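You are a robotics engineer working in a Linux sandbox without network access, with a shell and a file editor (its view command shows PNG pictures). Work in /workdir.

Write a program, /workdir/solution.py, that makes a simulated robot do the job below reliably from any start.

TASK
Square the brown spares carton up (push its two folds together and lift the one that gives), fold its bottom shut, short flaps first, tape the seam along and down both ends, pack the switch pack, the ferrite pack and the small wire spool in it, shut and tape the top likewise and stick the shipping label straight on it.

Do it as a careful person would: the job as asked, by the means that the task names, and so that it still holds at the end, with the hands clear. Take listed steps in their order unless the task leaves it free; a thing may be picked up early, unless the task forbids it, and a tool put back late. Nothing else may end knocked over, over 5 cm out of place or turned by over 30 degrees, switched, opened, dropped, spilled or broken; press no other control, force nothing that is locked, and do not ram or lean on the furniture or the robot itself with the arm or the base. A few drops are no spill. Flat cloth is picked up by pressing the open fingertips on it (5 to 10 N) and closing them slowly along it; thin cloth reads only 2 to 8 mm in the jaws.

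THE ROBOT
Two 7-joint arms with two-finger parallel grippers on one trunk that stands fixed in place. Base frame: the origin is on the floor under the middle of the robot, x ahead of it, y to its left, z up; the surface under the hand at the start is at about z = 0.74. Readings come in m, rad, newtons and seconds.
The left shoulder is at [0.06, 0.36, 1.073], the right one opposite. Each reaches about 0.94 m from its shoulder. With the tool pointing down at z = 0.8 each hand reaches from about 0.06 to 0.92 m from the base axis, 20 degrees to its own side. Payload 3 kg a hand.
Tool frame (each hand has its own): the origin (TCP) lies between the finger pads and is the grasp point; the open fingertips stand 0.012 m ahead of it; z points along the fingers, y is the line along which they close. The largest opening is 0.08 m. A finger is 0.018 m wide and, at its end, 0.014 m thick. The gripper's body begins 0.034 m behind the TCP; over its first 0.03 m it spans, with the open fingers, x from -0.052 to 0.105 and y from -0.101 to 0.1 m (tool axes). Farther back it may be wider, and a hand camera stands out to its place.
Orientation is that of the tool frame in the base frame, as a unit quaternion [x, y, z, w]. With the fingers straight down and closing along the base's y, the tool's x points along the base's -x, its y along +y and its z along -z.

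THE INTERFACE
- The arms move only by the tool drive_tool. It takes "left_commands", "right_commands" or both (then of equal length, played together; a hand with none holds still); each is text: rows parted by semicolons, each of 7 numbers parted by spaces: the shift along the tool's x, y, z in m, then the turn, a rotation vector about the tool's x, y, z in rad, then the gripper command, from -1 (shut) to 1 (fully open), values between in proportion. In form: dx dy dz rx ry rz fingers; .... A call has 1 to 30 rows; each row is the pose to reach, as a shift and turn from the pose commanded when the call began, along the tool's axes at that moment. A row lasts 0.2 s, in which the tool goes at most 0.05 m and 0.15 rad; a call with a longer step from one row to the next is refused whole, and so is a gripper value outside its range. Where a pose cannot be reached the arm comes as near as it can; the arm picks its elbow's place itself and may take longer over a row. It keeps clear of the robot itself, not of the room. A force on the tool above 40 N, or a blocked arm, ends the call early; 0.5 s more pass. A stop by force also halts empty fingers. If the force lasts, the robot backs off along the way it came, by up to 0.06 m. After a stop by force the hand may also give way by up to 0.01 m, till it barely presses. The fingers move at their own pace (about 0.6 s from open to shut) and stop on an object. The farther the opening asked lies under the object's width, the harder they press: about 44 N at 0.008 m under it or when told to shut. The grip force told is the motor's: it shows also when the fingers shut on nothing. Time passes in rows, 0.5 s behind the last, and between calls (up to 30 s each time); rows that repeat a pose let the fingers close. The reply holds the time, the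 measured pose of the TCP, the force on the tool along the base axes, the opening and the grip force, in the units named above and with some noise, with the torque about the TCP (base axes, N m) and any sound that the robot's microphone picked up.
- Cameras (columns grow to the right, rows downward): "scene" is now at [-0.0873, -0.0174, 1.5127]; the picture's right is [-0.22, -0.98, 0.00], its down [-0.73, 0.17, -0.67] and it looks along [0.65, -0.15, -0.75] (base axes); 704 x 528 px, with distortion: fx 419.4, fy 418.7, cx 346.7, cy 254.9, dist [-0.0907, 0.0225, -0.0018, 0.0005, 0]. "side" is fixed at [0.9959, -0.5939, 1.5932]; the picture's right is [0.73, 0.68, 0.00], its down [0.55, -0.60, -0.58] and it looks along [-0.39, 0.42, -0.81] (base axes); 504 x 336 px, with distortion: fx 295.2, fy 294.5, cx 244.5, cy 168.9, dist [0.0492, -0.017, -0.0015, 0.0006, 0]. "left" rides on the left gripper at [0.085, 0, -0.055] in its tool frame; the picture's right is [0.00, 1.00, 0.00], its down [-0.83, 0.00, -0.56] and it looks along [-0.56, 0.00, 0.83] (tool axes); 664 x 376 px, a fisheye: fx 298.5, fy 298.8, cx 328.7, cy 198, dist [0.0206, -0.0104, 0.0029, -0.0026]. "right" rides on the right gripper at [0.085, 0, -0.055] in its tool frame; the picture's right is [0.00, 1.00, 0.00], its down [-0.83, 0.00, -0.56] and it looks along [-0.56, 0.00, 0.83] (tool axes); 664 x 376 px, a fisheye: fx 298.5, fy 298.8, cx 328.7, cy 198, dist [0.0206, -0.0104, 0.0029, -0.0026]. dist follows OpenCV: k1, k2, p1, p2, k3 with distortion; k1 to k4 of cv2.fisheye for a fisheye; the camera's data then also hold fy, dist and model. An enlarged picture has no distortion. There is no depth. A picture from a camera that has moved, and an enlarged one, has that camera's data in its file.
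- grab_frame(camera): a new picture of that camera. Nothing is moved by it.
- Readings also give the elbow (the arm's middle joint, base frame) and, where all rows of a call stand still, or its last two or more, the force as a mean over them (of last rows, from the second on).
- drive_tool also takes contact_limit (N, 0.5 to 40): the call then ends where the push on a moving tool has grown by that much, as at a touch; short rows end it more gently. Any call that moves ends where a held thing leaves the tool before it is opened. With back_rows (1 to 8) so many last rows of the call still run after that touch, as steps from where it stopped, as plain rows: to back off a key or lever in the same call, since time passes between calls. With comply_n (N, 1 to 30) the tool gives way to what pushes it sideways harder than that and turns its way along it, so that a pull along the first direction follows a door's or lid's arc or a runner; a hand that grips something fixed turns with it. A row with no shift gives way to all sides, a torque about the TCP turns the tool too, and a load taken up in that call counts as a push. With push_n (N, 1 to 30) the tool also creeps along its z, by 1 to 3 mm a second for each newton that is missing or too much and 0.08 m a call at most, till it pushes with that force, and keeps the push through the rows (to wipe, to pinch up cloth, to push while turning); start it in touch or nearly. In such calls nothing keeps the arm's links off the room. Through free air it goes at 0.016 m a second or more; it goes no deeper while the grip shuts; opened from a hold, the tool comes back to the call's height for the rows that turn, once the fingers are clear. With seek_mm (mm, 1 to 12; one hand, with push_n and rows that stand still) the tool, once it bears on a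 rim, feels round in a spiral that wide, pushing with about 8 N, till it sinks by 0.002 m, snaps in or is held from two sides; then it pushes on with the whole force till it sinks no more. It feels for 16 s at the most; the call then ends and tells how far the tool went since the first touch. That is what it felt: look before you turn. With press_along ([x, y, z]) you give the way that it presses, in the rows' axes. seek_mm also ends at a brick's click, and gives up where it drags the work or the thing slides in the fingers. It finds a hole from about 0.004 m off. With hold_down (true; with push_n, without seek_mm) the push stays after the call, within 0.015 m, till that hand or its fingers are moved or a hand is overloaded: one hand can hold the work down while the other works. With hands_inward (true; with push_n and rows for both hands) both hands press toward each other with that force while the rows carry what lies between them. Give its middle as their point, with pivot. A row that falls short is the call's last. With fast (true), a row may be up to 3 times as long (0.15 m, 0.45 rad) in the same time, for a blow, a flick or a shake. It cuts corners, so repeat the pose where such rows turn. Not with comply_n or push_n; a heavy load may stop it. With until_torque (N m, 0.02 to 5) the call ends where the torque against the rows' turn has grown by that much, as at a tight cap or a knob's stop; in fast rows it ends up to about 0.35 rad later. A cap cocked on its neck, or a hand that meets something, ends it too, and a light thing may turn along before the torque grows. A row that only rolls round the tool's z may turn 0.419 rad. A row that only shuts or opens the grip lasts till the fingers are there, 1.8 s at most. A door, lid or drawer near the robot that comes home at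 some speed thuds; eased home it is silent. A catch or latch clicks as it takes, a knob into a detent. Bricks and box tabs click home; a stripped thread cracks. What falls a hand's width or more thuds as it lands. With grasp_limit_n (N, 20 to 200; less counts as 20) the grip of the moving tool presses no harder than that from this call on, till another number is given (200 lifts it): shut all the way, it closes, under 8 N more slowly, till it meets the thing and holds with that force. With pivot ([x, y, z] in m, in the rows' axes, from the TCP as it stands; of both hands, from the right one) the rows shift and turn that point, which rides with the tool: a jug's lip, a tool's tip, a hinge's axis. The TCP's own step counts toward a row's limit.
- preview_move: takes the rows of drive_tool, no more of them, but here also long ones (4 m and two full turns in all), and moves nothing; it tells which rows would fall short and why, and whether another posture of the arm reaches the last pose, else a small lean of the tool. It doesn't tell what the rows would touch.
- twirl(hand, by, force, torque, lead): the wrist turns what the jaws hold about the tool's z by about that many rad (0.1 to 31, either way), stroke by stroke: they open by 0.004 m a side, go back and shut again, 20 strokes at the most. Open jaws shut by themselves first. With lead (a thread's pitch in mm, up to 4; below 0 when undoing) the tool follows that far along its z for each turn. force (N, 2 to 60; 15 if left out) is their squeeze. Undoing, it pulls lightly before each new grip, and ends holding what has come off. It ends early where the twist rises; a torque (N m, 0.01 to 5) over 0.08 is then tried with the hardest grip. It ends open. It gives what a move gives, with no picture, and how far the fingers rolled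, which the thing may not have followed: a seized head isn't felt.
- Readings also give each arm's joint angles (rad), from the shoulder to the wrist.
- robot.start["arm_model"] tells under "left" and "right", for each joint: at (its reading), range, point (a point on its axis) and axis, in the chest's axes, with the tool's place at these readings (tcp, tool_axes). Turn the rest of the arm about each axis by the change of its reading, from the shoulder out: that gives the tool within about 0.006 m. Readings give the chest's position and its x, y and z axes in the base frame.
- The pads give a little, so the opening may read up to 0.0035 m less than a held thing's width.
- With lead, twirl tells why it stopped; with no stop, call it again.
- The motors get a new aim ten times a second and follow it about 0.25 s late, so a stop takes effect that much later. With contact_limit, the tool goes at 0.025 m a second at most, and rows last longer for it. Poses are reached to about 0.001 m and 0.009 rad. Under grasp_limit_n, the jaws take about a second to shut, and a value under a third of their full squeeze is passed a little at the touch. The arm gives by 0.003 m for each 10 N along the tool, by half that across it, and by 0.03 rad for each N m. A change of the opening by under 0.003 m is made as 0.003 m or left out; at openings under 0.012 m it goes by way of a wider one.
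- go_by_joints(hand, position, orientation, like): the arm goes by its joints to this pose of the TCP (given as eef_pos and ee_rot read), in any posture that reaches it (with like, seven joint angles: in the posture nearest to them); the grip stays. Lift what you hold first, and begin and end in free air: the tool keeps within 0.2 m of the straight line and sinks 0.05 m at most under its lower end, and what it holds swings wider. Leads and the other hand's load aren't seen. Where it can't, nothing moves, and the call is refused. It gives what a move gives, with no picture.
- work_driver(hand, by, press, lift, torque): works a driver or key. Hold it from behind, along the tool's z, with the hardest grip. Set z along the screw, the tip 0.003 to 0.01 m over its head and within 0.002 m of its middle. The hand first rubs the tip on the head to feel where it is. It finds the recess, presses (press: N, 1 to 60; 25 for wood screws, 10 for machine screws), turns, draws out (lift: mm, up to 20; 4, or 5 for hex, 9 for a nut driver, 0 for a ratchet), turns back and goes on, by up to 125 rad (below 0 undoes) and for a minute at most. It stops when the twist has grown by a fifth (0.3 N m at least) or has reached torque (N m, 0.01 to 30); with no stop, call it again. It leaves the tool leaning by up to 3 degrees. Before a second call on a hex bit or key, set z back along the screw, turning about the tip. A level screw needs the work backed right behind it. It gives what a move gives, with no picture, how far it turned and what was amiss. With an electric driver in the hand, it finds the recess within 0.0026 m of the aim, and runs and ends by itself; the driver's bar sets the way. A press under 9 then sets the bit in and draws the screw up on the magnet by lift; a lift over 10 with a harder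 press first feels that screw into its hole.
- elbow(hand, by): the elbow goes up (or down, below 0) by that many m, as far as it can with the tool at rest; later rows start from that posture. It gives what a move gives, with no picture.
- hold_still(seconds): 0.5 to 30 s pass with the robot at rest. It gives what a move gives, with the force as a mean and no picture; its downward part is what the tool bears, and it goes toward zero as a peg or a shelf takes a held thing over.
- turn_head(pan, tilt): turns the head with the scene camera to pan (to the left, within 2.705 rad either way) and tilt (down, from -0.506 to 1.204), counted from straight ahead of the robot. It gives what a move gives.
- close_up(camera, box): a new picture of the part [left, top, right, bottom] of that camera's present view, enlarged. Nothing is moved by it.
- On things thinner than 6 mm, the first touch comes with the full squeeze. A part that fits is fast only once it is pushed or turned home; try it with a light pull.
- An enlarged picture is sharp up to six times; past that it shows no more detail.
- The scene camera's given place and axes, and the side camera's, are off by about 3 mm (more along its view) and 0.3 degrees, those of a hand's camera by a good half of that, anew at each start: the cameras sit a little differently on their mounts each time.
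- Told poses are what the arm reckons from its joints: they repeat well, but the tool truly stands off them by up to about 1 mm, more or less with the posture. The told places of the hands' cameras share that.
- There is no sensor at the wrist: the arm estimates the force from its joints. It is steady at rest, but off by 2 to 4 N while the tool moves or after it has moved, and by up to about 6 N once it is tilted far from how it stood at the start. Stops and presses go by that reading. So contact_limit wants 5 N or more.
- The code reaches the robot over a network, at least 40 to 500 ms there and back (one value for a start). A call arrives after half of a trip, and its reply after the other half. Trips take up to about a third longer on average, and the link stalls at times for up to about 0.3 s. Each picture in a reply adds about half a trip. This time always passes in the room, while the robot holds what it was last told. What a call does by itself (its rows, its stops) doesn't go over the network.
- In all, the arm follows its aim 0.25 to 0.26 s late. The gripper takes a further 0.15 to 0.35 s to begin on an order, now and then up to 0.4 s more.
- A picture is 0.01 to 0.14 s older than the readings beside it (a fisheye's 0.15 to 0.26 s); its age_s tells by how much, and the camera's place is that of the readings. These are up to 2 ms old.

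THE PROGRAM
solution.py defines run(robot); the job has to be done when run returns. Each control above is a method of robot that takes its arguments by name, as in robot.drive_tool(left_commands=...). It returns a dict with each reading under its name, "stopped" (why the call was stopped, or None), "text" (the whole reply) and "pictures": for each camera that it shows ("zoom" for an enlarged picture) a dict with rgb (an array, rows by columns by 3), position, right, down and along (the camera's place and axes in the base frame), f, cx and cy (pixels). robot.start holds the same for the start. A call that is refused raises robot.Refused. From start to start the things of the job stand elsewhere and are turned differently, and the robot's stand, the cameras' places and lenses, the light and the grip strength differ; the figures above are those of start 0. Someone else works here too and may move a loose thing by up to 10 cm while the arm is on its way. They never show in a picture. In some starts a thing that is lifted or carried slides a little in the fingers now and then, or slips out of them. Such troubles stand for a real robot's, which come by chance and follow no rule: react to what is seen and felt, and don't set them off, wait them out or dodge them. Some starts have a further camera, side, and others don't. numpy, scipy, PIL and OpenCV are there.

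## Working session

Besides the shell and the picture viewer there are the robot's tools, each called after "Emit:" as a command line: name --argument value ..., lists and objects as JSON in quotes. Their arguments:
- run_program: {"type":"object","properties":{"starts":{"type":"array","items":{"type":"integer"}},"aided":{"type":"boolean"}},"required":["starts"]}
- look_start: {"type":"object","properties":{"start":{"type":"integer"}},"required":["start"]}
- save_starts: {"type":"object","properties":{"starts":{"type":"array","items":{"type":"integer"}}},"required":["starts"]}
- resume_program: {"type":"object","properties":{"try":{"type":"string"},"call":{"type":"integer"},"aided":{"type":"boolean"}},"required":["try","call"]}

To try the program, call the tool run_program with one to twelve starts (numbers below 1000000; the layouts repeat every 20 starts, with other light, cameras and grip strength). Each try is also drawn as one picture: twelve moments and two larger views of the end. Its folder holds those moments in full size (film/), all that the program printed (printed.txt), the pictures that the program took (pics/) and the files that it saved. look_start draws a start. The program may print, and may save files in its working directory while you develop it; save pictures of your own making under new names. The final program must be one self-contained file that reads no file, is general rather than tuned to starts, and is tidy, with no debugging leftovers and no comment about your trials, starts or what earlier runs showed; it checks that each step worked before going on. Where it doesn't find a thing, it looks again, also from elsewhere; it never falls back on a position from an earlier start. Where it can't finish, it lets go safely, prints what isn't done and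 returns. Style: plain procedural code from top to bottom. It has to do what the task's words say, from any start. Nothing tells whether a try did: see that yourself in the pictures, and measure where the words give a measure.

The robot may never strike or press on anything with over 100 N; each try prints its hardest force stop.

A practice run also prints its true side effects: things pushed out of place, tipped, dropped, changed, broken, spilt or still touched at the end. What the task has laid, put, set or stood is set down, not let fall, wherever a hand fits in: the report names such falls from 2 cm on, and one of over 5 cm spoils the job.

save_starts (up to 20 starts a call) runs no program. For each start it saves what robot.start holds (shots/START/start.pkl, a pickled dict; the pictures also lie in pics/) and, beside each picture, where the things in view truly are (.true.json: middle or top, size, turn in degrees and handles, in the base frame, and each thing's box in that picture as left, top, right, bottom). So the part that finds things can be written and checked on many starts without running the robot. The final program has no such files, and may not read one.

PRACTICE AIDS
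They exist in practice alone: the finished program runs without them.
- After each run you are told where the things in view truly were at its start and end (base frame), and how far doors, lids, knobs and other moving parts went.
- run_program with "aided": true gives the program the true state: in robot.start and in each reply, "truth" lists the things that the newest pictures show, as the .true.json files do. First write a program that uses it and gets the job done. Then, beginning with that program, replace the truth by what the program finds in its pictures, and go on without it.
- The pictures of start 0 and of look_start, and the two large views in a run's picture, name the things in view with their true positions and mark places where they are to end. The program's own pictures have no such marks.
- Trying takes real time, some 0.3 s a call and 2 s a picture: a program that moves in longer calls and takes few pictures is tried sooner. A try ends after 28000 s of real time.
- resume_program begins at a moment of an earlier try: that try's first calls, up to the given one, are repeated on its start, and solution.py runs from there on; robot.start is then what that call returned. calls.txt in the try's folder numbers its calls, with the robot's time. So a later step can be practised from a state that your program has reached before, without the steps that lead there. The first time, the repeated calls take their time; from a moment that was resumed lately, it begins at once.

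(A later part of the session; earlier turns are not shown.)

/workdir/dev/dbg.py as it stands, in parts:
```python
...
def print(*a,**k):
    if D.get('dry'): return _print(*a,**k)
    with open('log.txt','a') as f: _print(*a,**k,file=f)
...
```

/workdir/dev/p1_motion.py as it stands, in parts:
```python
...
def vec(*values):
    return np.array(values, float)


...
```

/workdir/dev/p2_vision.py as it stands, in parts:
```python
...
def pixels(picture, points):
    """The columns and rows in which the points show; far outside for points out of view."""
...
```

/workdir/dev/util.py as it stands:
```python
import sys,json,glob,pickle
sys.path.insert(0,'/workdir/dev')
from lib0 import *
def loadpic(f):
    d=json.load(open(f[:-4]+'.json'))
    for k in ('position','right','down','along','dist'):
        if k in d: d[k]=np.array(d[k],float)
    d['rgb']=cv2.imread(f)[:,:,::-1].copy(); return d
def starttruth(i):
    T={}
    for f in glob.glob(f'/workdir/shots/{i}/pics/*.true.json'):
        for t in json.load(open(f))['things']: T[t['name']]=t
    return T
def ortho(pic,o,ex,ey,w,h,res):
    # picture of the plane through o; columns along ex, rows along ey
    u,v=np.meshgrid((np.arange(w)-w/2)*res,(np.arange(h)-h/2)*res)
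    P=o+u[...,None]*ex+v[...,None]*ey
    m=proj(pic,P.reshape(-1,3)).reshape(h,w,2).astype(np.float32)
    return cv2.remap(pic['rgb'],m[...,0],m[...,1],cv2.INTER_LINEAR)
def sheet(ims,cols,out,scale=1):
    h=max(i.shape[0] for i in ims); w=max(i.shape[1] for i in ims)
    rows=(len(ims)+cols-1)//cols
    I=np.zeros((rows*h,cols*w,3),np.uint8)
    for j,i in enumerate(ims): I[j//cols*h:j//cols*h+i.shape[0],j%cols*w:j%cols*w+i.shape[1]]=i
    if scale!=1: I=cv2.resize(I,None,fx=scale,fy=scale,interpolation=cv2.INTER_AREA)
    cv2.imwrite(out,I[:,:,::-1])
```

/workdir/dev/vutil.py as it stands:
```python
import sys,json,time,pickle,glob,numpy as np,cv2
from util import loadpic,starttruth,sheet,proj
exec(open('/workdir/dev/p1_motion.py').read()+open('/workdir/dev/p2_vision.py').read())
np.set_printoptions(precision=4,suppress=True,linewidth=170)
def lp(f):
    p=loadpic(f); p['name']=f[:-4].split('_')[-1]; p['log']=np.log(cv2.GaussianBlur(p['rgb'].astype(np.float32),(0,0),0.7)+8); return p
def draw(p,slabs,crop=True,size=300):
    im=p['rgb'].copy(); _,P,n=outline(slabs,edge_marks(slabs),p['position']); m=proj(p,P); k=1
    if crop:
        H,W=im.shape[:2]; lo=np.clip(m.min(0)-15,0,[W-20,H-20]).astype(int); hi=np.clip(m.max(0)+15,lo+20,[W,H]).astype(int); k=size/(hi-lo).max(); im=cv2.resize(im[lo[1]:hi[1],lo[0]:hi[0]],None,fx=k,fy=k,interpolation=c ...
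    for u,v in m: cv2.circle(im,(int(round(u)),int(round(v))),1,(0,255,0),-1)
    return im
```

```bash
cd /workdir; ls runs | tail -12; cat tl.sh; ls runs/063_start36 runs/063_start36/pics | head -60; grep -n "" runs/063_start36/log.txt | sed -n 1,140p | cut -c1-200
```

```text
060_start21
061_start0
061_start21
061_start32
061_start36
062_start21
062_start32
062_start36
063_start21
063_start32
063_start36
064_start36
#!/bin/bash
# tl.sh run n : tail of a dev log
grep -v "^  File\|^    [a-z~ ]\|^  ~\|^Trace" /workdir/runs/$1/log.txt | cut -c1-${3:-215} | tail -${2:-14}
runs/063_start36:
calls.txt
film
film.png
joints.txt
log.txt
looks.pkl
pics
printed.txt
solution.py
states.pkl

runs/063_start36/pics:
000_left.json
000_left.png
000_right.json
000_right.png
000_scene.json
000_scene.png
000_side.json
000_side.png
006_scene.json
006_scene.png
007_scene.json
007_scene.png
009_left.json
009_left.png
010_right.json
010_right.png
011_scene.json
011_scene.png
023_left.json
023_left.png
024_right.json
024_right.png
025_scene.json
025_scene.png
035_scene.json
035_scene.png
037_scene.json
037_scene.png
041_scene.json
041_scene.png
045_scene.json
045_scene.png
047_left.json
047_left.png
048_right.json
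048_right.png
049_scene.json
049_scene.png
058_scene.json
058_scene.png
060_scene.json
060_scene.png
065_scene.json
065_scene.png
070_left.json
070_left.png
071_right.json
1:0 == survey #0
2:  see#5 lying_carton s q0.97 (0.483 -0.060) -3 2 
3:  see#6 tape gun s q0.73 (0.560 -0.447) 13 ERR 10.4 2.2 0.4
4:1 == open_up #6
5:  see#10 lying_carton lrs q0.91 (0.481 -0.061) -3 2 ERR 1.7 1.4 0.1 0.0
6:  see#21 lying_carton lrs q0.86 (0.479 -0.063) -3 34 ERR 1.0 1.6 0.2 1.0
7:2 == stand_up #21
8:  plan? stand_up 0.64 
9:  plan? stand_up 1.23 
10:  plan? stand_up 3.19 
11:  plan stand_up 0.64 {'l': array([-0.42, -1.05,  0.61,  2.82,  0.9 ,  0.59, -2.08])}
12:#29 at flap t=52 L [ 0.3746 -0.0966  0.8299] [-1.3  0.2 -0.6] w0.0599 R [ 0.4    -0.5999  1.1499] [-0.6  0.3 -0.1] w0.0792 None bb=0 bt=0 bw=147 fb=0 ft=0 lb=0 lt=0 lw=33 rb=-0 rt=-0 rw=33
13:#31 lifted t=54 L [ 0.3948 -0.0966  0.9095] [-0.6 -0.6 -0.3] w0.0033 R [ 0.4    -0.5999  1.1499] [ 0.1  0.9 -0.1] w0.0792 None bb=-6 bt=-0 bw=157 fb=0 ft=2 lb=0 lt=-1 lw=23 rb=-0 rt=1 rw=23
14:#34 hanging t=62 L [ 0.4696 -0.0972  0.977 ] [-0.4  0.3 -0.7] w0.0033 R [ 0.4    -0.5999  1.1499] [-0.2  1.  -0.9] w0.0792 ([0.484, -0.2, 0.862], 22.0, 86) bb=-3 bt=-0 bw=138 fb=0 ft=1 lb=0 lt=-1 l
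15:#38 standing t=66 L [ 0.4695 -0.098   1.0355] [-0.6  0.9 -3.7] w0.0525 R [ 0.4    -0.5999  1.1498] [-0.2  1.5 -0.1] w0.0792 ([0.479, -0.199, 0.861], 22.0, 90) bb=-1 bt=-1 bw=141 fb=0 ft=1 lb=0 lt=-
16:3 == square_up #38
17:  see#42 standing_carton lrs q0.85 (0.514 -0.131) 22 39 2 0 -0 -0 ERR -0.9 1.3 -0.3 0.5 1.7 0.3 0.6 -0.3
18:  plan? square_up 0.85 
19:  plan? square_up 2.06 
20:  plan? square_up 0.70 
21:  plan? square_up 2.23 
22:  plan? square_up 2.14 
23:  plan square_up 0.70 {'l': array([-0.9 , -1.05,  0.66,  2.57,  1.04,  1.35, -0.19]), 'r': array([-1.52,  0.63,  1.87,  1.91, -0.14,  1.95, -3.08])}
24:#49 pinched t=89 L [ 0.4721 -0.0944  0.965 ] [-0.3  0.4  0.2] w0.0033 R [ 0.556  -0.1665  0.9648] [-2.2  2.9  1.1] w0.0033 ([0.478, -0.197, 0.862], 22.0, 90) bb=-1 bt=-1 bw=141 fb=-0 ft=1 lb=0 lw=3
25:#51 bent t=93 L [ 0.3526 -0.0977  0.9521] [8.1 0.7 0. ] w0.0033 R [ 0.6759 -0.1619  0.9518] [-10.5   0.5   2.7] w0.0033 ([0.584, -0.16, 0.861], 22.0, 90) bb=-40 bw=45 fb=-40 ft=0 lb=0 lt=-1 lw=135 
26:#55 squared t=99 L [ 0.3813 -0.0613  1.0572] [ 0.2  0.3 -0.4] w0.0281 R [ 0.6575 -0.1936  1.0517] [-1.4  1.2  0.5] w0.0281 ([0.543, -0.201, 0.861], 22.0, 90) bb=-20 bt=0 bw=90 fb=-20 ft=1 lb=0 lw=9
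27:  see#61 standing_carton lrs q0.84 (0.515 -0.129) 22 91 1 1 -20 -21 ERR 0.8 1.4 -0.4 0.6 0.9 0.7 -0.3 -1.3
28:4 == spread_long_flaps #61
29:  see#71 standing_carton lrs q0.80 (0.512 -0.128) 22 88 1 1 -53 -52 ERR -0.1 1.4 0.1 0.8 0.9 1.5 -0.8 0.1
30:5 == crease_short_flaps #71
31:  see#82 standing_carton lrs q0.88 (0.520 -0.128) 21 86 48 48 -53 -52 ERR 0.1 1.4 0.2 0.2 2.8 2.9 -1.1 0.1
32:6 == fold_long_flaps #82
33:  plan fold_long_flaps 0.32 {'l': array([-0.66, -0.72,  0.38,  2.54,  1.05,  1.42, -1.82]), 'r': array([-1.91,  1.15,  2.36,  2.53, -0.86,  1.29, -1.11])}
34:#89 short flaps held t=167 L [0.4099 0.0453 1.0267] [-0.4  0.2  1.1] w0.0799 R [ 0.5685 -0.1536  0.9096] [-0.8 -0.3 15.5] w0.0596 ([0.542, -0.202, 0.861], 21.0, 90) bb=-52 bt=1 bw=93 fb=-53 ft=-0 l
35:#93 left flap t=178 L [ 0.4659 -0.1004  0.9292] [ 1.3 -2.9  6.5] w0.0799 R [ 0.5681 -0.1534  0.9056] [-0.6  2.5  4.7] w0.0599 ([0.541, -0.2, 0.861], 21.0, 90) bb=82 bt=4 bw=93 fb=-59 ft=-2 lb=90 lw
36:#98 right flap t=190 L [ 0.4664 -0.0992  0.9261] [ 1.6 -1.9  5.3] w0.0799 R [ 0.57   -0.1456  0.9242] [-1.8  3.6  8.7] w0.0636 ([0.543, -0.198, 0.861], 22.0, 90) bb=87 bt=4 bw=92 fb=90 ft=1 lb=90 l
37:#103 taken over t=200 L [ 0.4763 -0.1428  0.9244] [ 1.4 -1.   9. ] w0.0799 R [ 0.588  -0.1938  1.0196] [-2.9  0.3 -2. ] w0.0636 ([0.543, -0.198, 0.861], 22.0, 90) bb=90 bt=4 bw=92 fb=90 ft=1 lb=90 
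38:  see#106 standing_carton rs q0.72 (0.518 -0.122) 22 87 88 88 89 89 ERR 0.3 3.8 -0.2 -0.1 -1.7 -1.7 -1.4 -1.4
39:7 == take_gun #106
40:  plan take_gun 0.39 {'r': array([-0.48, -0.61,  0.5 ,  2.32,  0.29,  1.38, -0.35])}
41:  see#110 tape gun r q0.98 (0.550 -0.449) 14 ERR 0.4 0.1 1.0
42:  see#112 tape gun r q0.96 (0.553 -0.449) 14 ERR 2.6 -0.1 0.6
43:#118 gun upright t=225 L [ 0.4762 -0.1429  0.9244] [ 0.1 -0.7  9.5] w0.0799 R [ 0.7199 -0.0286  1.1222] [-3.4  0.8 -5.4] w0.0218 ([0.543, -0.198, 0.861], 22.0, 90) bb=90 bw=92 fb=90 ft=2 lb=90 lt=-
44:  tilt [-0.3481 -0.0233  0.0003 -0.0012]
45:8 == lay_tape #119
46:#122 feel 0.002 0.4 t=230 L [ 0.4763 -0.143   0.9244] [ 0.4 -0.5  9.1] w0.0799 R [ 0.7083 -0.0343  1.0323] [-2.6  0.4 -5. ] w0.0218 
47:#123 feel 0.000 0.5 t=231 L [ 0.4763 -0.143   0.9244] [ 0.3 -0.6  9. ] w0.0799 R [ 0.7067 -0.0344  1.0326] [-2.5  0.5 -4.1] w0.0218 
48:#124 feel -0.002 0.9 t=232 L [ 0.4763 -0.143   0.9244] [ 0.4 -0.5  9.1] w0.0799 R [ 0.7049 -0.0355  1.0326] [-2.1  0.6 -4.6] w0.0218 
49:#125 feel -0.004 2.7 t=234 L [ 0.4763 -0.143   0.9244] [-0.2 -0.3  9.7] w0.0799 R [ 0.7032 -0.0356  1.0322] [-0.6  1.7 -4.9] w0.0218 
50:#126 feel -0.006 3.3 t=235 L [ 0.4762 -0.143   0.9244] [ 0.3 -0.7  9.3] w0.0799 R [ 0.7018 -0.0368  1.033 ] [ 0.1  1.4 -3.8] w0.0218 
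51:#127 feel -0.008 4.5 t=236 L [ 0.476  -0.143   0.9244] [-0.6 -0.5  9.3] w0.0799 R [ 0.7002 -0.0369  1.0329] [ 1.4  1.3 -2.7] w0.0218 
52:#128 feel -0.010 4.5 t=237 L [ 0.4758 -0.1432  0.9243] [-1.3 -0.9  9.5] w0.0799 R [ 0.6987 -0.038   1.0328] [ 1.4  1.3 -4.6] w0.0222 
53:   >>#129 ['heard: rip, rip']
54:#132 far wall t=241 L [ 0.4758 -0.1433  0.9243] [-0.8 -1.2  9.1] w0.0799 R [ 0.6686 -0.0495  1.1164] [-3.5 -0.1 -5.1] w0.0218 ([0.542, -0.198, 0.861], 22.0, 90) bb=90 bw=92 fb=90 ft=2 lb=90 lt=-1 l
55:#134 feel 0.002 0.9 t=244 L [ 0.4758 -0.1433  0.9243] [-1.  -1.1  9. ] w0.0799 R [ 0.6682 -0.0494  1.1043] [-2.9 -0.1 -4.4] w0.0218 
56:#135 feel 0.000 0.4 t=245 L [ 0.4758 -0.1433  0.9243] [-0.9 -1.2  9. ] w0.0799 R [ 0.668  -0.0495  1.1028] [-2.4  1.1 -4.9] w0.0218 
57:#136 feel -0.002 3.0 t=246 L [ 0.4758 -0.1433  0.9243] [-0.6 -1.2  8.8] w0.0799 R [ 0.6678 -0.049   1.101 ] [-2.9  1.5 -2.3] w0.0218 
58:#137 feel -0.004 7.3 t=247 L [ 0.4758 -0.1433  0.9242] [-0.4 -1.3  8.6] w0.0799 R [ 0.6685 -0.0492  1.1007] [-2.3  0.8  2. ] w0.0218 
59:#138 feel -0.006 10.4 t=248 L [ 0.4758 -0.1433  0.924 ] [-0.5 -1.3  8.1] w0.0799 R [ 0.6686 -0.0492  1.1004] [-1.4  0.3  5.1] w0.0218 
60:   >>#142 ['heard: rip, rip, rip']
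61:   >>#143 ['heard: rip, rip']
62:#146 along t=264 L [ 0.4574 -0.0789  0.9243] [-0.3 -0.6  9.5] w0.0799 R [ 0.364  -0.1726  1.0938] [-3.   0.   2.7] w0.0226 ([0.542, -0.199, 0.861], 22.0, 90) bb=90 bt=3 bw=92 fb=90 lb=90 lt=-1 lw=8
63:   >>#147 ['heard: rip']
64:#149 feel 0.002 -0.3 t=272 L [ 0.4575 -0.0791  0.9244] [ 0.9 -0.6  9.1] w0.0799 R [ 0.2684 -0.2105  0.9932] [-4.  -0.2 -5.6] w0.0218 
65:#150 feel 0.000 2.0 t=273 L [ 0.4574 -0.0789  0.9243] [0.8 0.  9.5] w0.0799 R [ 0.2694 -0.2092  0.9931] [-6.4 -0.4 -5.2] w0.0218 
66:#151 feel -0.002 3.5 t=274 L [ 0.4581 -0.0786  0.9244] [ 1.3 -0.1  9.5] w0.0799 R [ 0.271  -0.2088  0.9931] [-7.8 -0.9 -4.9] w0.0218 
67:#152 feel -0.004 3.7 t=275 L [ 0.4586 -0.0782  0.9244] [ 2.4 -0.6 10. ] w0.0799 R [ 0.2726 -0.2084  0.9932] [-7.9 -1.2 -4.4] w0.0218 
68:#153 feel -0.006 5.2 t=276 L [ 0.4588 -0.0779  0.9241] [ 3.  -0.1  8.8] w0.0799 R [ 0.2742 -0.2072  0.9929] [-9.4 -1.5 -3.7] w0.0218 
69:#154 cut 46 t=279 L [ 0.4588 -0.078   0.924 ] [ 1.7  0.7 10.2] w0.0799 R [ 0.2951 -0.1992  1.0131] [-5.9  0.  -4.5] w0.0222 
70:#155 cut 42 t=280 L [ 0.4587 -0.0779  0.9241] [ 3.  -0.3  7. ] w0.0799 R [ 0.3056 -0.1954  1.0201] [-4.7 -0.9 -6. ] w0.0222 
71:   >>#156 ['heard: snap']
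72:#156 cut 38 t=282 L [ 0.4588 -0.0782  0.9241] [2.2 0.4 7.7] w0.0799 R [ 0.3152 -0.1905  1.027 ] [-9.3 -2.1 -2.6] w0.0222 
73:#161 taped t=286 L [ 0.4587 -0.0786  0.9242] [ 0.7 -0.1  9. ] w0.0799 R [ 0.3079 -0.1937  1.128 ] [-3.4  0.  -4.3] w0.0222 ([0.545, -0.197, 0.861], 23.0, 90) bb=90 bt=2 bw=92 fb=90 lb=90 lt=-1 lw=8
74:9 == put_gun_back #161
75:  see#170 standing_carton lrs q0.89 (0.519 -0.123) 22 88 90 90 89 89 ERR 0.8 2.2 -0.5 0.4 0.1 0.1 -1.4 -1.3
76:10 == turn_over #170
77:#174 squeezed t=311 L [ 0.4467 -0.0534  0.8929] [-3.6 10.4  1.1] w0.0799 R [ 0.5172 -0.2236  0.8917] [ 1.6 -6.7 -1. ] w0.0799 ([0.544, -0.196, 0.861], 22.0, 90) bb=90 bt=1 bw=92 fb=90 ft=1 lb=90 lt
78:  see#187 standing_carton lrs q0.87 (0.520 -0.120) 22 93 1 -0 -0 2 ERR 1.1 2.6 -0.2 1.0 0.5 1.2 -1.1 0.4
79:11 == spread_long_flaps #187
80:  see#197 standing_carton lrs q0.72 (0.521 -0.122) 22 93 0 -1 -55 -51 ERR 2.4 -1.2 -0.3 1.0 -0.6 0.2 -2.0 3.5
81:12 == pack #197
82:  see#198 shipping label s q0.80 (0.596 0.286) -3 ERR -9.4 -3.3 1.7
83:  see#199 switch pack s q0.57 (0.663 0.315) 161 ERR 245.7 100.5 70.1
84:  see#205 switch pack s q0.89 (0.424 0.217) 91 ERR 6.8 2.8 0.4
85:  see#207 switch pack l q0.76 (0.417 0.213) 91 ERR 0.1 -1.5 -0.1
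86:  see#214 switch pack l q0.70 (0.400 0.208) 91 ERR 0.1 -5.9 -0.3
87:  see#216 switch pack l q0.73 (0.401 0.205) 91 ERR 0.6 -8.7 -0.3
88:#219 gripped t=393 L [0.4007 0.2045 0.777 ] [-1.  -1.6  0.5] w0.0503 R [ 0.4002 -0.6003  1.1503] [ 0.  -0.1 -0.2] w0.0795 ([0.55, -0.191, 0.787], -158.0, 90) bb=90 bt=-53 bw=92 lb=90 lt=-1 lw=88 rb
89:#224 inside t=402 L [ 0.5693 -0.1043  0.8116] [-1.1  0.5  3.8] w0.0503 R [ 0.4    -0.6003  1.1504] [-0.3  0.2  0.1] w0.0795 ([0.55, -0.191, 0.787], -158.0, 90) bb=90 bt=-53 bw=92 fb=90 ft=-58 lb=90
90:  see#230 standing_carton lrs q0.73 (0.522 -0.122) 22 93 0 -1 -55 -51 ERR 3.3 -1.3 -0.4 1.0 -0.5 -0.2 -2.1 3.8
91:13 == pack #230
92:  see#231 shipping label s q0.79 (0.596 0.286) -4 ERR -9.0 -2.6 1.1
93:  see#232 ferrite pack s q1.00 (0.519 0.180) 73 ERR 6.4 3.3 1.4
94:  see#236 ferrite pack l q1.00 (0.513 0.177) 72 ERR 0.3 0.4 0.3
95:  see#238 ferrite pack l q1.00 (0.513 0.177) 72 ERR -0.1 0.2 0.2
96:#241 gripped t=424 L [0.5125 0.1772 0.7738] [-1.5  1.4  0.2] w0.0492 R [ 0.4001 -0.5999  1.1499] [-0.2  0.  -0.7] w0.0795 ([0.55, -0.191, 0.787], -158.0, 90) bb=90 bt=-53 bw=92 fb=90 lb=90 lt=-1 lw
97:#246 inside t=432 L [ 0.47   -0.1435  0.8111] [-1.4 -0.9  2.5] w0.0492 R [ 0.4001 -0.5999  1.1499] [-1.   1.7 -1.1] w0.0795 ([0.55, -0.191, 0.787], -158.0, 90) bb=90 bt=-53 bw=92 fb=90 ft=-60 lb=90
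98:  see#252 standing_carton lrs q0.72 (0.521 -0.123) 22 93 0 -1 -55 -51 ERR 2.6 -0.7 -0.4 0.9 -0.8 -0.1 -2.1 3.5
99:14 == pack #252
100:  see#253 shipping label s q0.78 (0.596 0.286) -4 ERR -8.8 -2.5 1.2
101:  see#254 small wire spool s q1.00 (0.456 0.323) -0 ERR 2.5 0.5 0.0
102:  see#258 small wire spool l q1.00 (0.453 0.324) -4 ERR -0.8 0.6 0.0
103:  see#260 small wire spool l q1.00 (0.454 0.323) -4 ERR -0.1 0.3 0.0
104:#263 gripped t=455 L [0.4531 0.3224 0.7697] [-0.4  0.8  1.8] w0.0536 R [ 0.3998 -0.5999  1.1502] [-1.4  1.7 -0.6] w0.0795 ([0.55, -0.192, 0.787], -158.0, 90) bb=90 bt=-53 bw=92 lb=90 lt=-1 lw=88
105:#268 inside t=464 L [ 0.5683 -0.1047  0.8133] [-1.6  0.7  1.1] w0.0536 R [ 0.3998 -0.5999  1.1502] [-1.4  1.2  0. ] w0.0795 ([0.55, -0.192, 0.787], -158.0, 90) bb=90 bt=-53 bw=92 fb=90 ft=-55 lb=9
106:  see#274 standing_carton lrs q0.72 (0.521 -0.123) 22 93 0 -1 -55 -51 ERR 2.9 -0.8 -0.5 1.0 -0.5 -0.0 -2.2 3.6
107:15 == crease_short_flaps #274
108:  see#285 standing_carton lrs q0.86 (0.525 -0.122) 24 93 47 47 -53 -53 ERR 1.9 1.5 -0.5 0.3 1.4 1.6 -0.4 1.9
109:16 == fold_long_flaps #285
110:  plan fold_long_flaps 0.33 {'l': None, 'r': array([-1.91,  1.16,  2.35,  2.52, -0.85,  1.28, -1.17])}
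111:#291 short flaps held t=507 L [0.405  0.0443 0.9505] [ 1.6 -1.3  0. ] w0.0799 R [ 0.5746 -0.1455  0.8299] [0.6 0.7 7.2] w0.0603 ([0.558, -0.192, 0.787], -155.0, 90) bb=90 bt=-53 bw=92 fb=90 ft=-59
112:#295 left flap t=517 L [ 0.4691 -0.0986  0.8534] [ 3.3 -3.4  6.3] w0.0799 R [ 0.5742 -0.1449  0.8288] [-0.4  1.6  4.5] w0.0603 ([0.557, -0.188, 0.787], -155.0, 90) bb=90 bt=85 bw=92 fb=90 ft=-61 l
113:#300 right flap t=530 L [ 0.4684 -0.0967  0.8525] [-0.4 -0.9  5.5] w0.0799 R [ 0.5751 -0.1364  0.8499] [-5.   1.1 11. ] w0.0644 ([0.557, -0.186, 0.787], -155.0, 90) bb=90 bt=87 bw=92 fb=90 ft=90 l
114:#305 taken over t=540 L [ 0.4815 -0.1401  0.8501] [ 0.9 -2.2  8.5] w0.0799 R [ 0.5967 -0.1838  0.9456] [-2.6 -0.5 -2.2] w0.0644 ([0.557, -0.186, 0.787], -155.0, 90) bb=90 bt=90 bw=92 fb=90 ft=90 l
115:  see#308 standing_carton rs q0.66 (0.523 -0.114) 25 92 88 88 88 89 ERR 1.2 3.4 0.5 -0.5 -1.7 -1.7 -1.8 -0.9
116:17 == take_gun #308
117:  see#312 tape gun r q0.96 (0.549 -0.451) 14 ERR -0.4 -1.3 0.0
118:  see#314 tape gun r q0.89 (0.550 -0.450) 14 ERR 0.6 0.2 0.1
119:#320 gun upright t=565 L [ 0.4815 -0.14    0.85  ] [0.9 0.4 9.2] w0.0799 R [ 0.7186 -0.0081  1.0461] [-4.7  0.4 -4.7] w0.0218 ([0.557, -0.186, 0.787], -155.0, 90) bb=90 bt=90 bw=92 fb=90 ft=90 lt=
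120:  tilt [-0.1614 -0.0239  0.0002 -0.0012]
121:18 == lay_tape #321
122:#324 feel 0.002 -0.9 t=570 L [ 0.4815 -0.14    0.85  ] [1.  0.6 9.2] w0.0799 R [ 0.7073 -0.014   0.9559] [-4.6 -0.5 -4.4] w0.0218 
123:#325 feel 0.000 0.2 t=571 L [ 0.4815 -0.14    0.85  ] [0.9 0.6 9. ] w0.0799 R [ 0.7054 -0.0145  0.9558] [-3.3 -0.7 -5.2] w0.0218 
124:#326 feel -0.002 0.9 t=572 L [ 0.4815 -0.14    0.85  ] [1.  0.3 9.2] w0.0799 R [ 0.7036 -0.0154  0.9566] [-2.6 -0.5 -4.7] w0.0218 
125:#327 feel -0.004 2.7 t=573 L [ 0.4815 -0.14    0.85  ] [0.9 0.6 8.9] w0.0799 R [ 0.7019 -0.0167  0.9569] [-1.4  1.3 -5.2] w0.0218 
126:#328 feel -0.006 4.6 t=574 L [ 0.4815 -0.14    0.85  ] [0.6 0.5 9.6] w0.0799 R [ 0.7002 -0.0171  0.9568] [ 0.1  2.5 -4.8] w0.0218 
127:   >>#329 ['heard: rip']
128:#329 feel -0.008 6.2 t=576 L [ 0.4815 -0.1401  0.85  ] [0.9 0.4 9.1] w0.0799 R [ 0.6993 -0.0179  0.9564] [ 1.4  3.6 -4.4] w0.0218 
129:   >>#330 ['heard: rip, snap, rip, rip']
130:#333 far wall t=579 L [ 0.4815 -0.1401  0.85  ] [0.8 0.5 9.1] w0.0799 R [ 0.6691 -0.0326  1.0406] [-3.7 -0.2 -4.9] w0.0218 ([0.557, -0.186, 0.787], -155.0, 90) bb=90 bt=90 bw=92 fb=90 ft=90 lt=90 
131:#335 feel 0.002 1.1 t=582 L [ 0.4815 -0.1401  0.85  ] [1.  0.5 9.1] w0.0799 R [ 0.6683 -0.0324  1.0289] [-2.8  0.  -3.7] w0.0218 
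132:#336 feel 0.000 6.4 t=583 L [ 0.4815 -0.1401  0.85  ] [1.3 0.3 8.9] w0.0799 R [ 0.6685 -0.0323  1.0281] [-2.4  0.4  1.6] w0.0218 
133:#337 feel -0.002 11.4 t=584 L [ 0.4815 -0.1401  0.8497] [1.5 0.4 8.3] w0.0799 R [ 0.6686 -0.0322  1.0273] [-2.2  1.1  6.6] w0.0218 
134:   >>#341 ['heard: rip, rip, rip, rip']
135:   >>#342 ['heard: rip, rip']
136:#345 along t=600 L [ 0.46  -0.075  0.85 ] [-0.1  1.6  8.7] w0.0799 R [ 0.3726 -0.1732  1.0258] [-2.1  0.4 -0.1] w0.0222 ([0.557, -0.186, 0.787], -155.0, 90) bb=90 bt=90 bw=92 fb=90 ft=90 lt=90 rb=
137:   >>#346 ['heard: rip']
138:#348 feel 0.002 2.4 t=608 L [ 0.4601 -0.0748  0.85  ] [ 0.1 -0.9  8.4] w0.0799 R [ 0.2791 -0.2179  0.9183] [-5.7 -1.2 -3.5] w0.0218 
139:   >>#349 ['heard: snap, rip']
140:#349 feel 0.000 4.8 t=609 L [ 0.4601 -0.0749  0.85  ] [ 0.2 -1.1  8.6] w0.0799 R [ 0.2801 -0.2174  0.9181] [-8.3 -1.4 -2.5] w0.0218 
```

```bash
cd /workdir; ls runs/063_start36/pics | grep -v json | tr '\n' ' '; echo; ls runs/064_start36/pics | grep -v json | tr '\n' ' '; echo; ls runs/049*/pics | grep -v json | tr '\n' ' '; cat dev/sheet.py; cat dev/rect.py; ls pics | head -50
```

```text
000_left.png 000_right.png 000_scene.png 000_side.png 006_scene.png 007_scene.png 009_left.png 010_right.png 011_scene.png 023_left.png 024_right.png 025_scene.png 035_scene.png 037_scene.png 041_scene.png 045_scene.png 047_left.png 048_right.png 049_scene.png 058_scene.png 060_scene.png 065_scene.png 070_left.png 071_right.png 072_scene.png 082_left.png 083_right.png 084_scene.png 095_left.png 096_right.png 097_scene.png 105_scene.png 110_scene.png 116_scene.png 121_scene.png 123_right.png 124_scene.png 128_right.png 130_right.png 137_scene.png 138_right.png 150_scene.png 151_side.png 152_zoom.png 165_scene.png 166_side.png 167_zoom.png 181_scene.png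 182_side.png 183_zoom.png 191_left.png 192_right.png 193_scene.png 197_scene.png 209_left.png 210_right.png 211_scene.png 220_left.png 221_right.png 222_scene.png 223_scene.png 224_scene.png 230_scene.png 232_left.png 239_left.png 241_left.png 244_scene.png 249_scene.png 253_left.png 254_right.png 255_scene.png 256_scene.png 257_scene.png 261_left.png 263_left.png 266_scene.png 271_scene.png 275_left.png 276_right.png 277_scene.png 278_scene.png 279_scene.png 283_left.png 285_left.png 288_scene.png 293_scene.png 297_left.png 298_right.png 299_scene.png 308_left.png 309_right.png 310_scene.png 316_scene.png 320_scene.png 325_scene.png 330_scene.png 332_right.png 333_scene.png 337_right.png 339_right.png 345_scene.png 346_right.png 356_scene.png 357_side.png 358_zoom.png 368_scene.png 369_side.png 370_zoom.png 380_scene.png 381_side.png 382_zoom.png 389_left.png 390_right.png 391_scene.png 394_scene.png 398_scene.png 402_left.png 404_scene.png 
415_scene.png 420_scene.png 421_zoom.png 422_side.png 423_zoom.png 427_right.png 431_right.png 434_scene.png 438_left.png 442_scene.png 445_scene.png 446_side.png 447_zoom.png 448_side.png 451_side.png 452_zoom.png 453_side.png 455_side.png 456_zoom.png 457_side.png 459_side.png 460_zoom.png 461_side.png 463_side.png 464_zoom.png 465_side.png 467_side.png 468_zoom.png 469_side.png 471_side.png 472_zoom.png 473_side.png 
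199_scene.png 202_right.png 204_right.png 206_right.png 208_right.png 209_scene.png 210_zoom.png 212_right.png 214_right.png 216_right.png 218_right.png 220_right.png 223_right.png 224_scene.png 225_zoom.png 226_scene.png 228_right.png 230_right.png 231_scene.png 232_zoom.png from util import *
# usage: sheet.py glob cols scale
fs=[]
for g in sys.argv[3:]: fs+=sorted(glob.glob(g))
ims=[]
for f in fs:
    i=cv2.imread(f)[:,:,::-1].copy(); cv2.putText(i,os.path.basename(f)[:-4],(5,22),0,0.8,(255,255,0),2); ims.append(i)
sheet(ims,int(sys.argv[1]),'/workdir/pics/a.png',float(sys.argv[2]))
from vutil import *
def wall(p,foot,yaw,s,top=0.1):
    A=rot(Z,yaw); v,z=np.meshgrid(np.arange(-0.09,0.09,0.0005),np.arange(top,top-0.11,-0.0005))
    P=np.stack([np.full_like(v,s*0.1135),v*s,z],-1)@A.T+foot; m=pixels(p,P); im=cv2.remap(p['rgb'],m[0],m[1],cv2.INTER_CUBIC)
    im=np.clip(im*(150/im[40:180,60:300].mean()),0,255).astype(np.uint8)
    for k in range(0,220,20): im[k,:8]=255
    return im
if __name__=='__main__':
    d='/workdir/runs/064_start36/pics/'; foot=vec(0.5225,-0.120,0.74)
    cv2.imwrite('/workdir/pics/a.png',np.hstack([wall(lp(d+'427_right.png'),foot,25,-1),wall(lp(d+'431_right.png'),foot,25,1)])[:,:,::-1])
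a.png
b.png
g0.png
g1.png
ov0.png
ov1.png
```

```bash
cd /workdir/dev; python3 sheet.py 3 0.8 ../runs/049*/pics/210_zoom.png ../runs/049*/pics/225_zoom.png ../runs/049*/pics/232_zoom.png ../runs/063_start36/pics/152_zoom.png ../runs/063_start36/pics/167_zoom.png ../runs/063_start36/pics/183_zoom.png; python3 -c "
import cv2;print(cv2.imread('/workdir/pics/a.png').shape)"
```

```text
(840, 1690, 3)
```

View /workdir/pics/a.png

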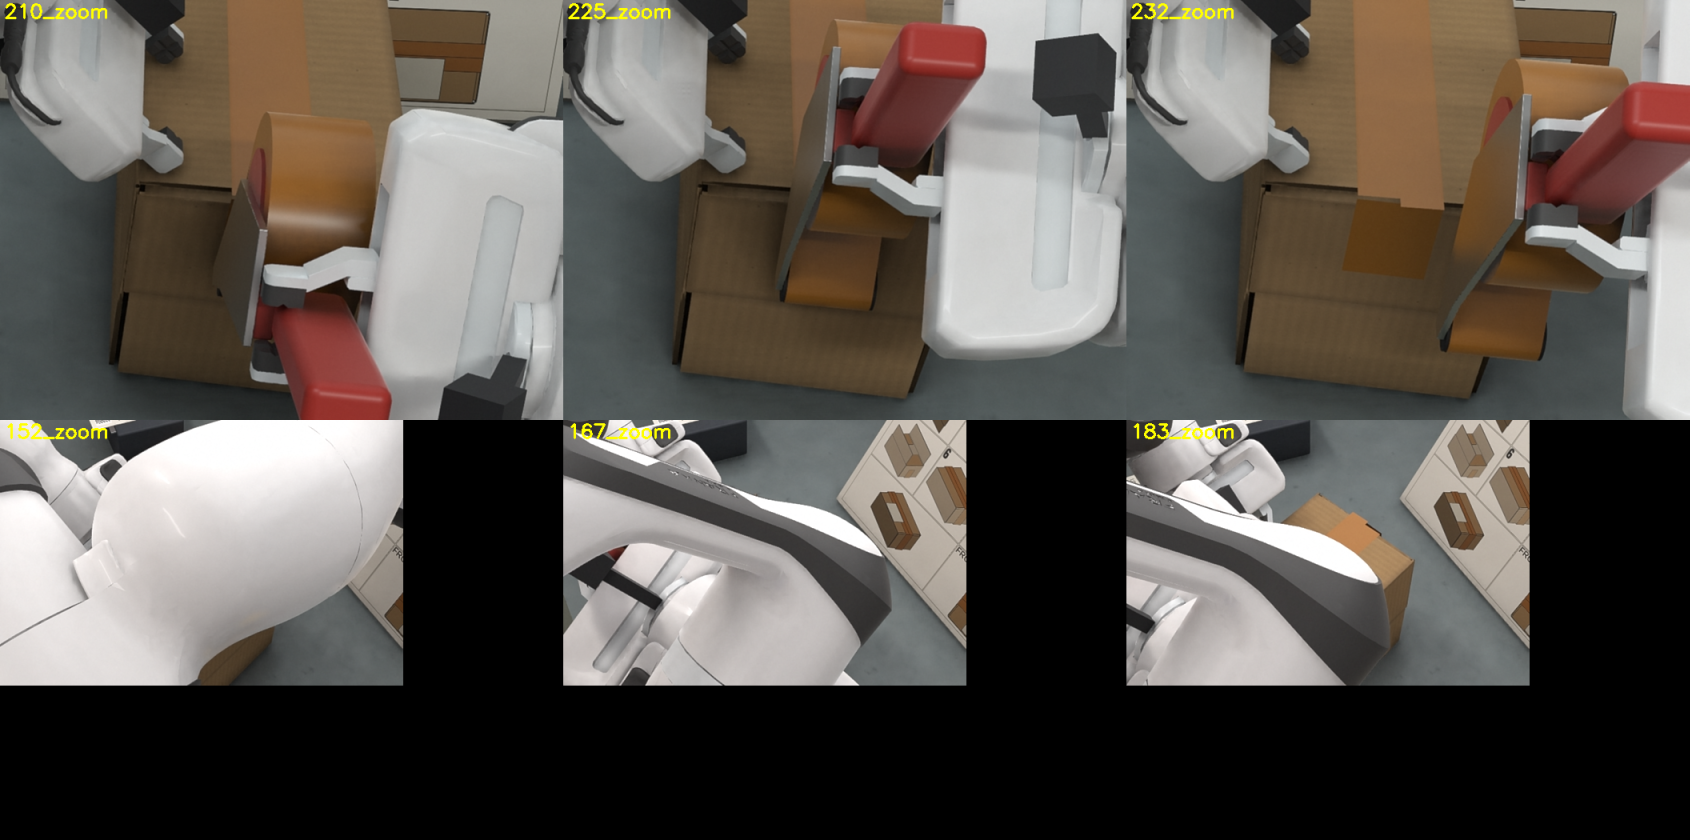

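```bash
cd /workdir/dev; cat > t20.py <<'E'
from vutil import *
import sys
ims=[]
for r,n in (('063_start36','181_scene'),('063_start36','193_scene'),('063_start36','391_scene'),('064_start36','421_zoom')):
    p=lp('/workdir/runs/%s/pics/%s.png'%(r,n)); 
    if 'zoom' in n: im=p['rgb']
    else:
        u,v=pixels(p,vec(0.47,-0.14,0.85)).astype(int); im=p['rgb'][v-70:v+70,u-70:u+70]
    ims.append(cv2.resize(np.clip(im*1.4,0,255).astype(np.uint8),(450,450),interpolation=cv2.INTER_CUBIC))
cv2.imwrite('/workdir/pics/a.png',np.hstack(ims)[:,:,::-1])
E
python3 t20.py; cat vutil.py; sed -n 1,80p ../runs/049*/printed.txt | cut -c1-220
```

```text
import sys,json,time,pickle,glob,numpy as np,cv2
from util import loadpic,starttruth,sheet,proj
exec(open('/workdir/dev/p1_motion.py').read()+open('/workdir/dev/p2_vision.py').read())
np.set_printoptions(precision=4,suppress=True,linewidth=170)
def lp(f):
    p=loadpic(f); p['name']=f[:-4].split('_')[-1]; p['log']=np.log(cv2.GaussianBlur(p['rgb'].astype(np.float32),(0,0),0.7)+8); return p
def draw(p,slabs,crop=True,size=300):
    im=p['rgb'].copy(); _,P,n=outline(slabs,edge_marks(slabs),p['position']); m=proj(p,P); k=1
    if crop:
        H,W=im.shape[:2]; lo=np.clip(m.min(0)-15,0,[W-20,H-20]).astype(int); hi=np.clip(m.max(0)+15,lo+20,[W,H]).astype(int); k=size/(hi-lo).max(); im=cv2.resize(im[lo[1]:hi[1],lo[0]:hi[0]],None,fx=k,fy=k,interpolation=cv2.INTER_CUBIC); m=(m-lo+0.5)*k-0.5
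    for u,v in m: cv2.circle(im,(int(round(u)),int(round(v))),1,(0,255,0),-1)
    return im
#162 0.001 F [-1.4 -0.4 -1.7] w 0.022 nominal roller [-0.0155  0.0003 -0.0467] gun off [0.0025 0.0004 0.0001] 90 [ 2.5828 -0.0208  0.0003  0.0004]
   >> ['heard: rip']
#164 -0.001 F [-2.4 -1.6 -0.1] w 0.022 nominal roller [-0.0141 -0.0001 -0.0473] gun off [0.0017 0.0003 0.0004] 90 [ 2.6151 -0.0207  0.0003  0.0006]
#166 -0.003 F [-2.6 -0.2 -1.5] w 0.022 nominal roller [-0.0128 -0.0003 -0.0477] gun off [ 0.0022  0.0004 -0.0003] 90 [ 2.3468 -0.0208  0.0005  0.0009]
#168 -0.005 F [-4.4  0.8 -0.5] w 0.022 nominal roller [-0.0116 -0.     -0.0477] gun off [ 0.0017 -0.0004  0.0004] 90 [ 2.1901 -0.0208  0.0004  0.0011]
#172 54 F [ 0.2 -1.3 -2. ] w 0.022 nominal roller [-0.0112 -0.0003 -0.0462] gun off [ 0.0016 -0.0004 -0.0001] 90 [ 1.8829 -0.0211  0.0005  0.0012]
#174 48 F [-0.6 -1.9 -2. ] w 0.022 nominal roller [-0.0115 -0.0006 -0.046 ] gun off [ 0.0014 -0.0005 -0.0004] 90 [ 1.6015 -0.0215  0.0004  0.0011]
#176 44 F [ 0.8 -0.8 -2.9] w 0.022 nominal roller [-0.0113 -0.0003 -0.0461] gun off [ 0.0013 -0.0004 -0.0002] 90 [ 1.0376 -0.0221  0.0003  0.0012]
   >> ['heard: snap']
#178 40 F [-1.4 -1.7 -0.6] w 0.022 nominal roller [-0.0119 -0.0008 -0.0464] gun off [ 0.0009 -0.0003  0.0001] 90 [ 0.2321 -0.0231  0.0004  0.0011]
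#180 36 F [-2.   0.2 -1.9] w 0.022 nominal roller [-0.0135 -0.0004 -0.0463] gun off [ 0.0018 -0.0004 -0.0004] 90 [-0.3967 -0.0238  0.0004  0.0013]
#182 32 F [-3.  -0.8 -0.5] w 0.0223 nominal roller [-0.0132 -0.0003 -0.0468] gun off [ 0.0012 -0.001  -0.0005] 90 [-0.9256 -0.0244  0.0004  0.0019]
  look#185  ([0.632, -0.186, 0.861], 1.0, 90) bb=90 bt=1 bw=92 fb=90 lb=90 lt=-1 lw=88 rb=90 rw=88
#187 off F [ 2.  -1.3 -2.7] w 0.0223 nominal roller [-0.0428 -0.0001 -0.0456] gun off [ 0.0012 -0.0006 -0.0003] 90 [-0.3545 -0.0238  0.0001  0.002 ]
#189 off F [ 1.3  0.5 -2.2] w 0.0223 nominal roller [-0.0622 -0.0502 -0.0249] gun off [ 0.0005 -0.0007 -0.001 ] 90 [-1.0229 -0.0245  0.0001  0.0018]
```

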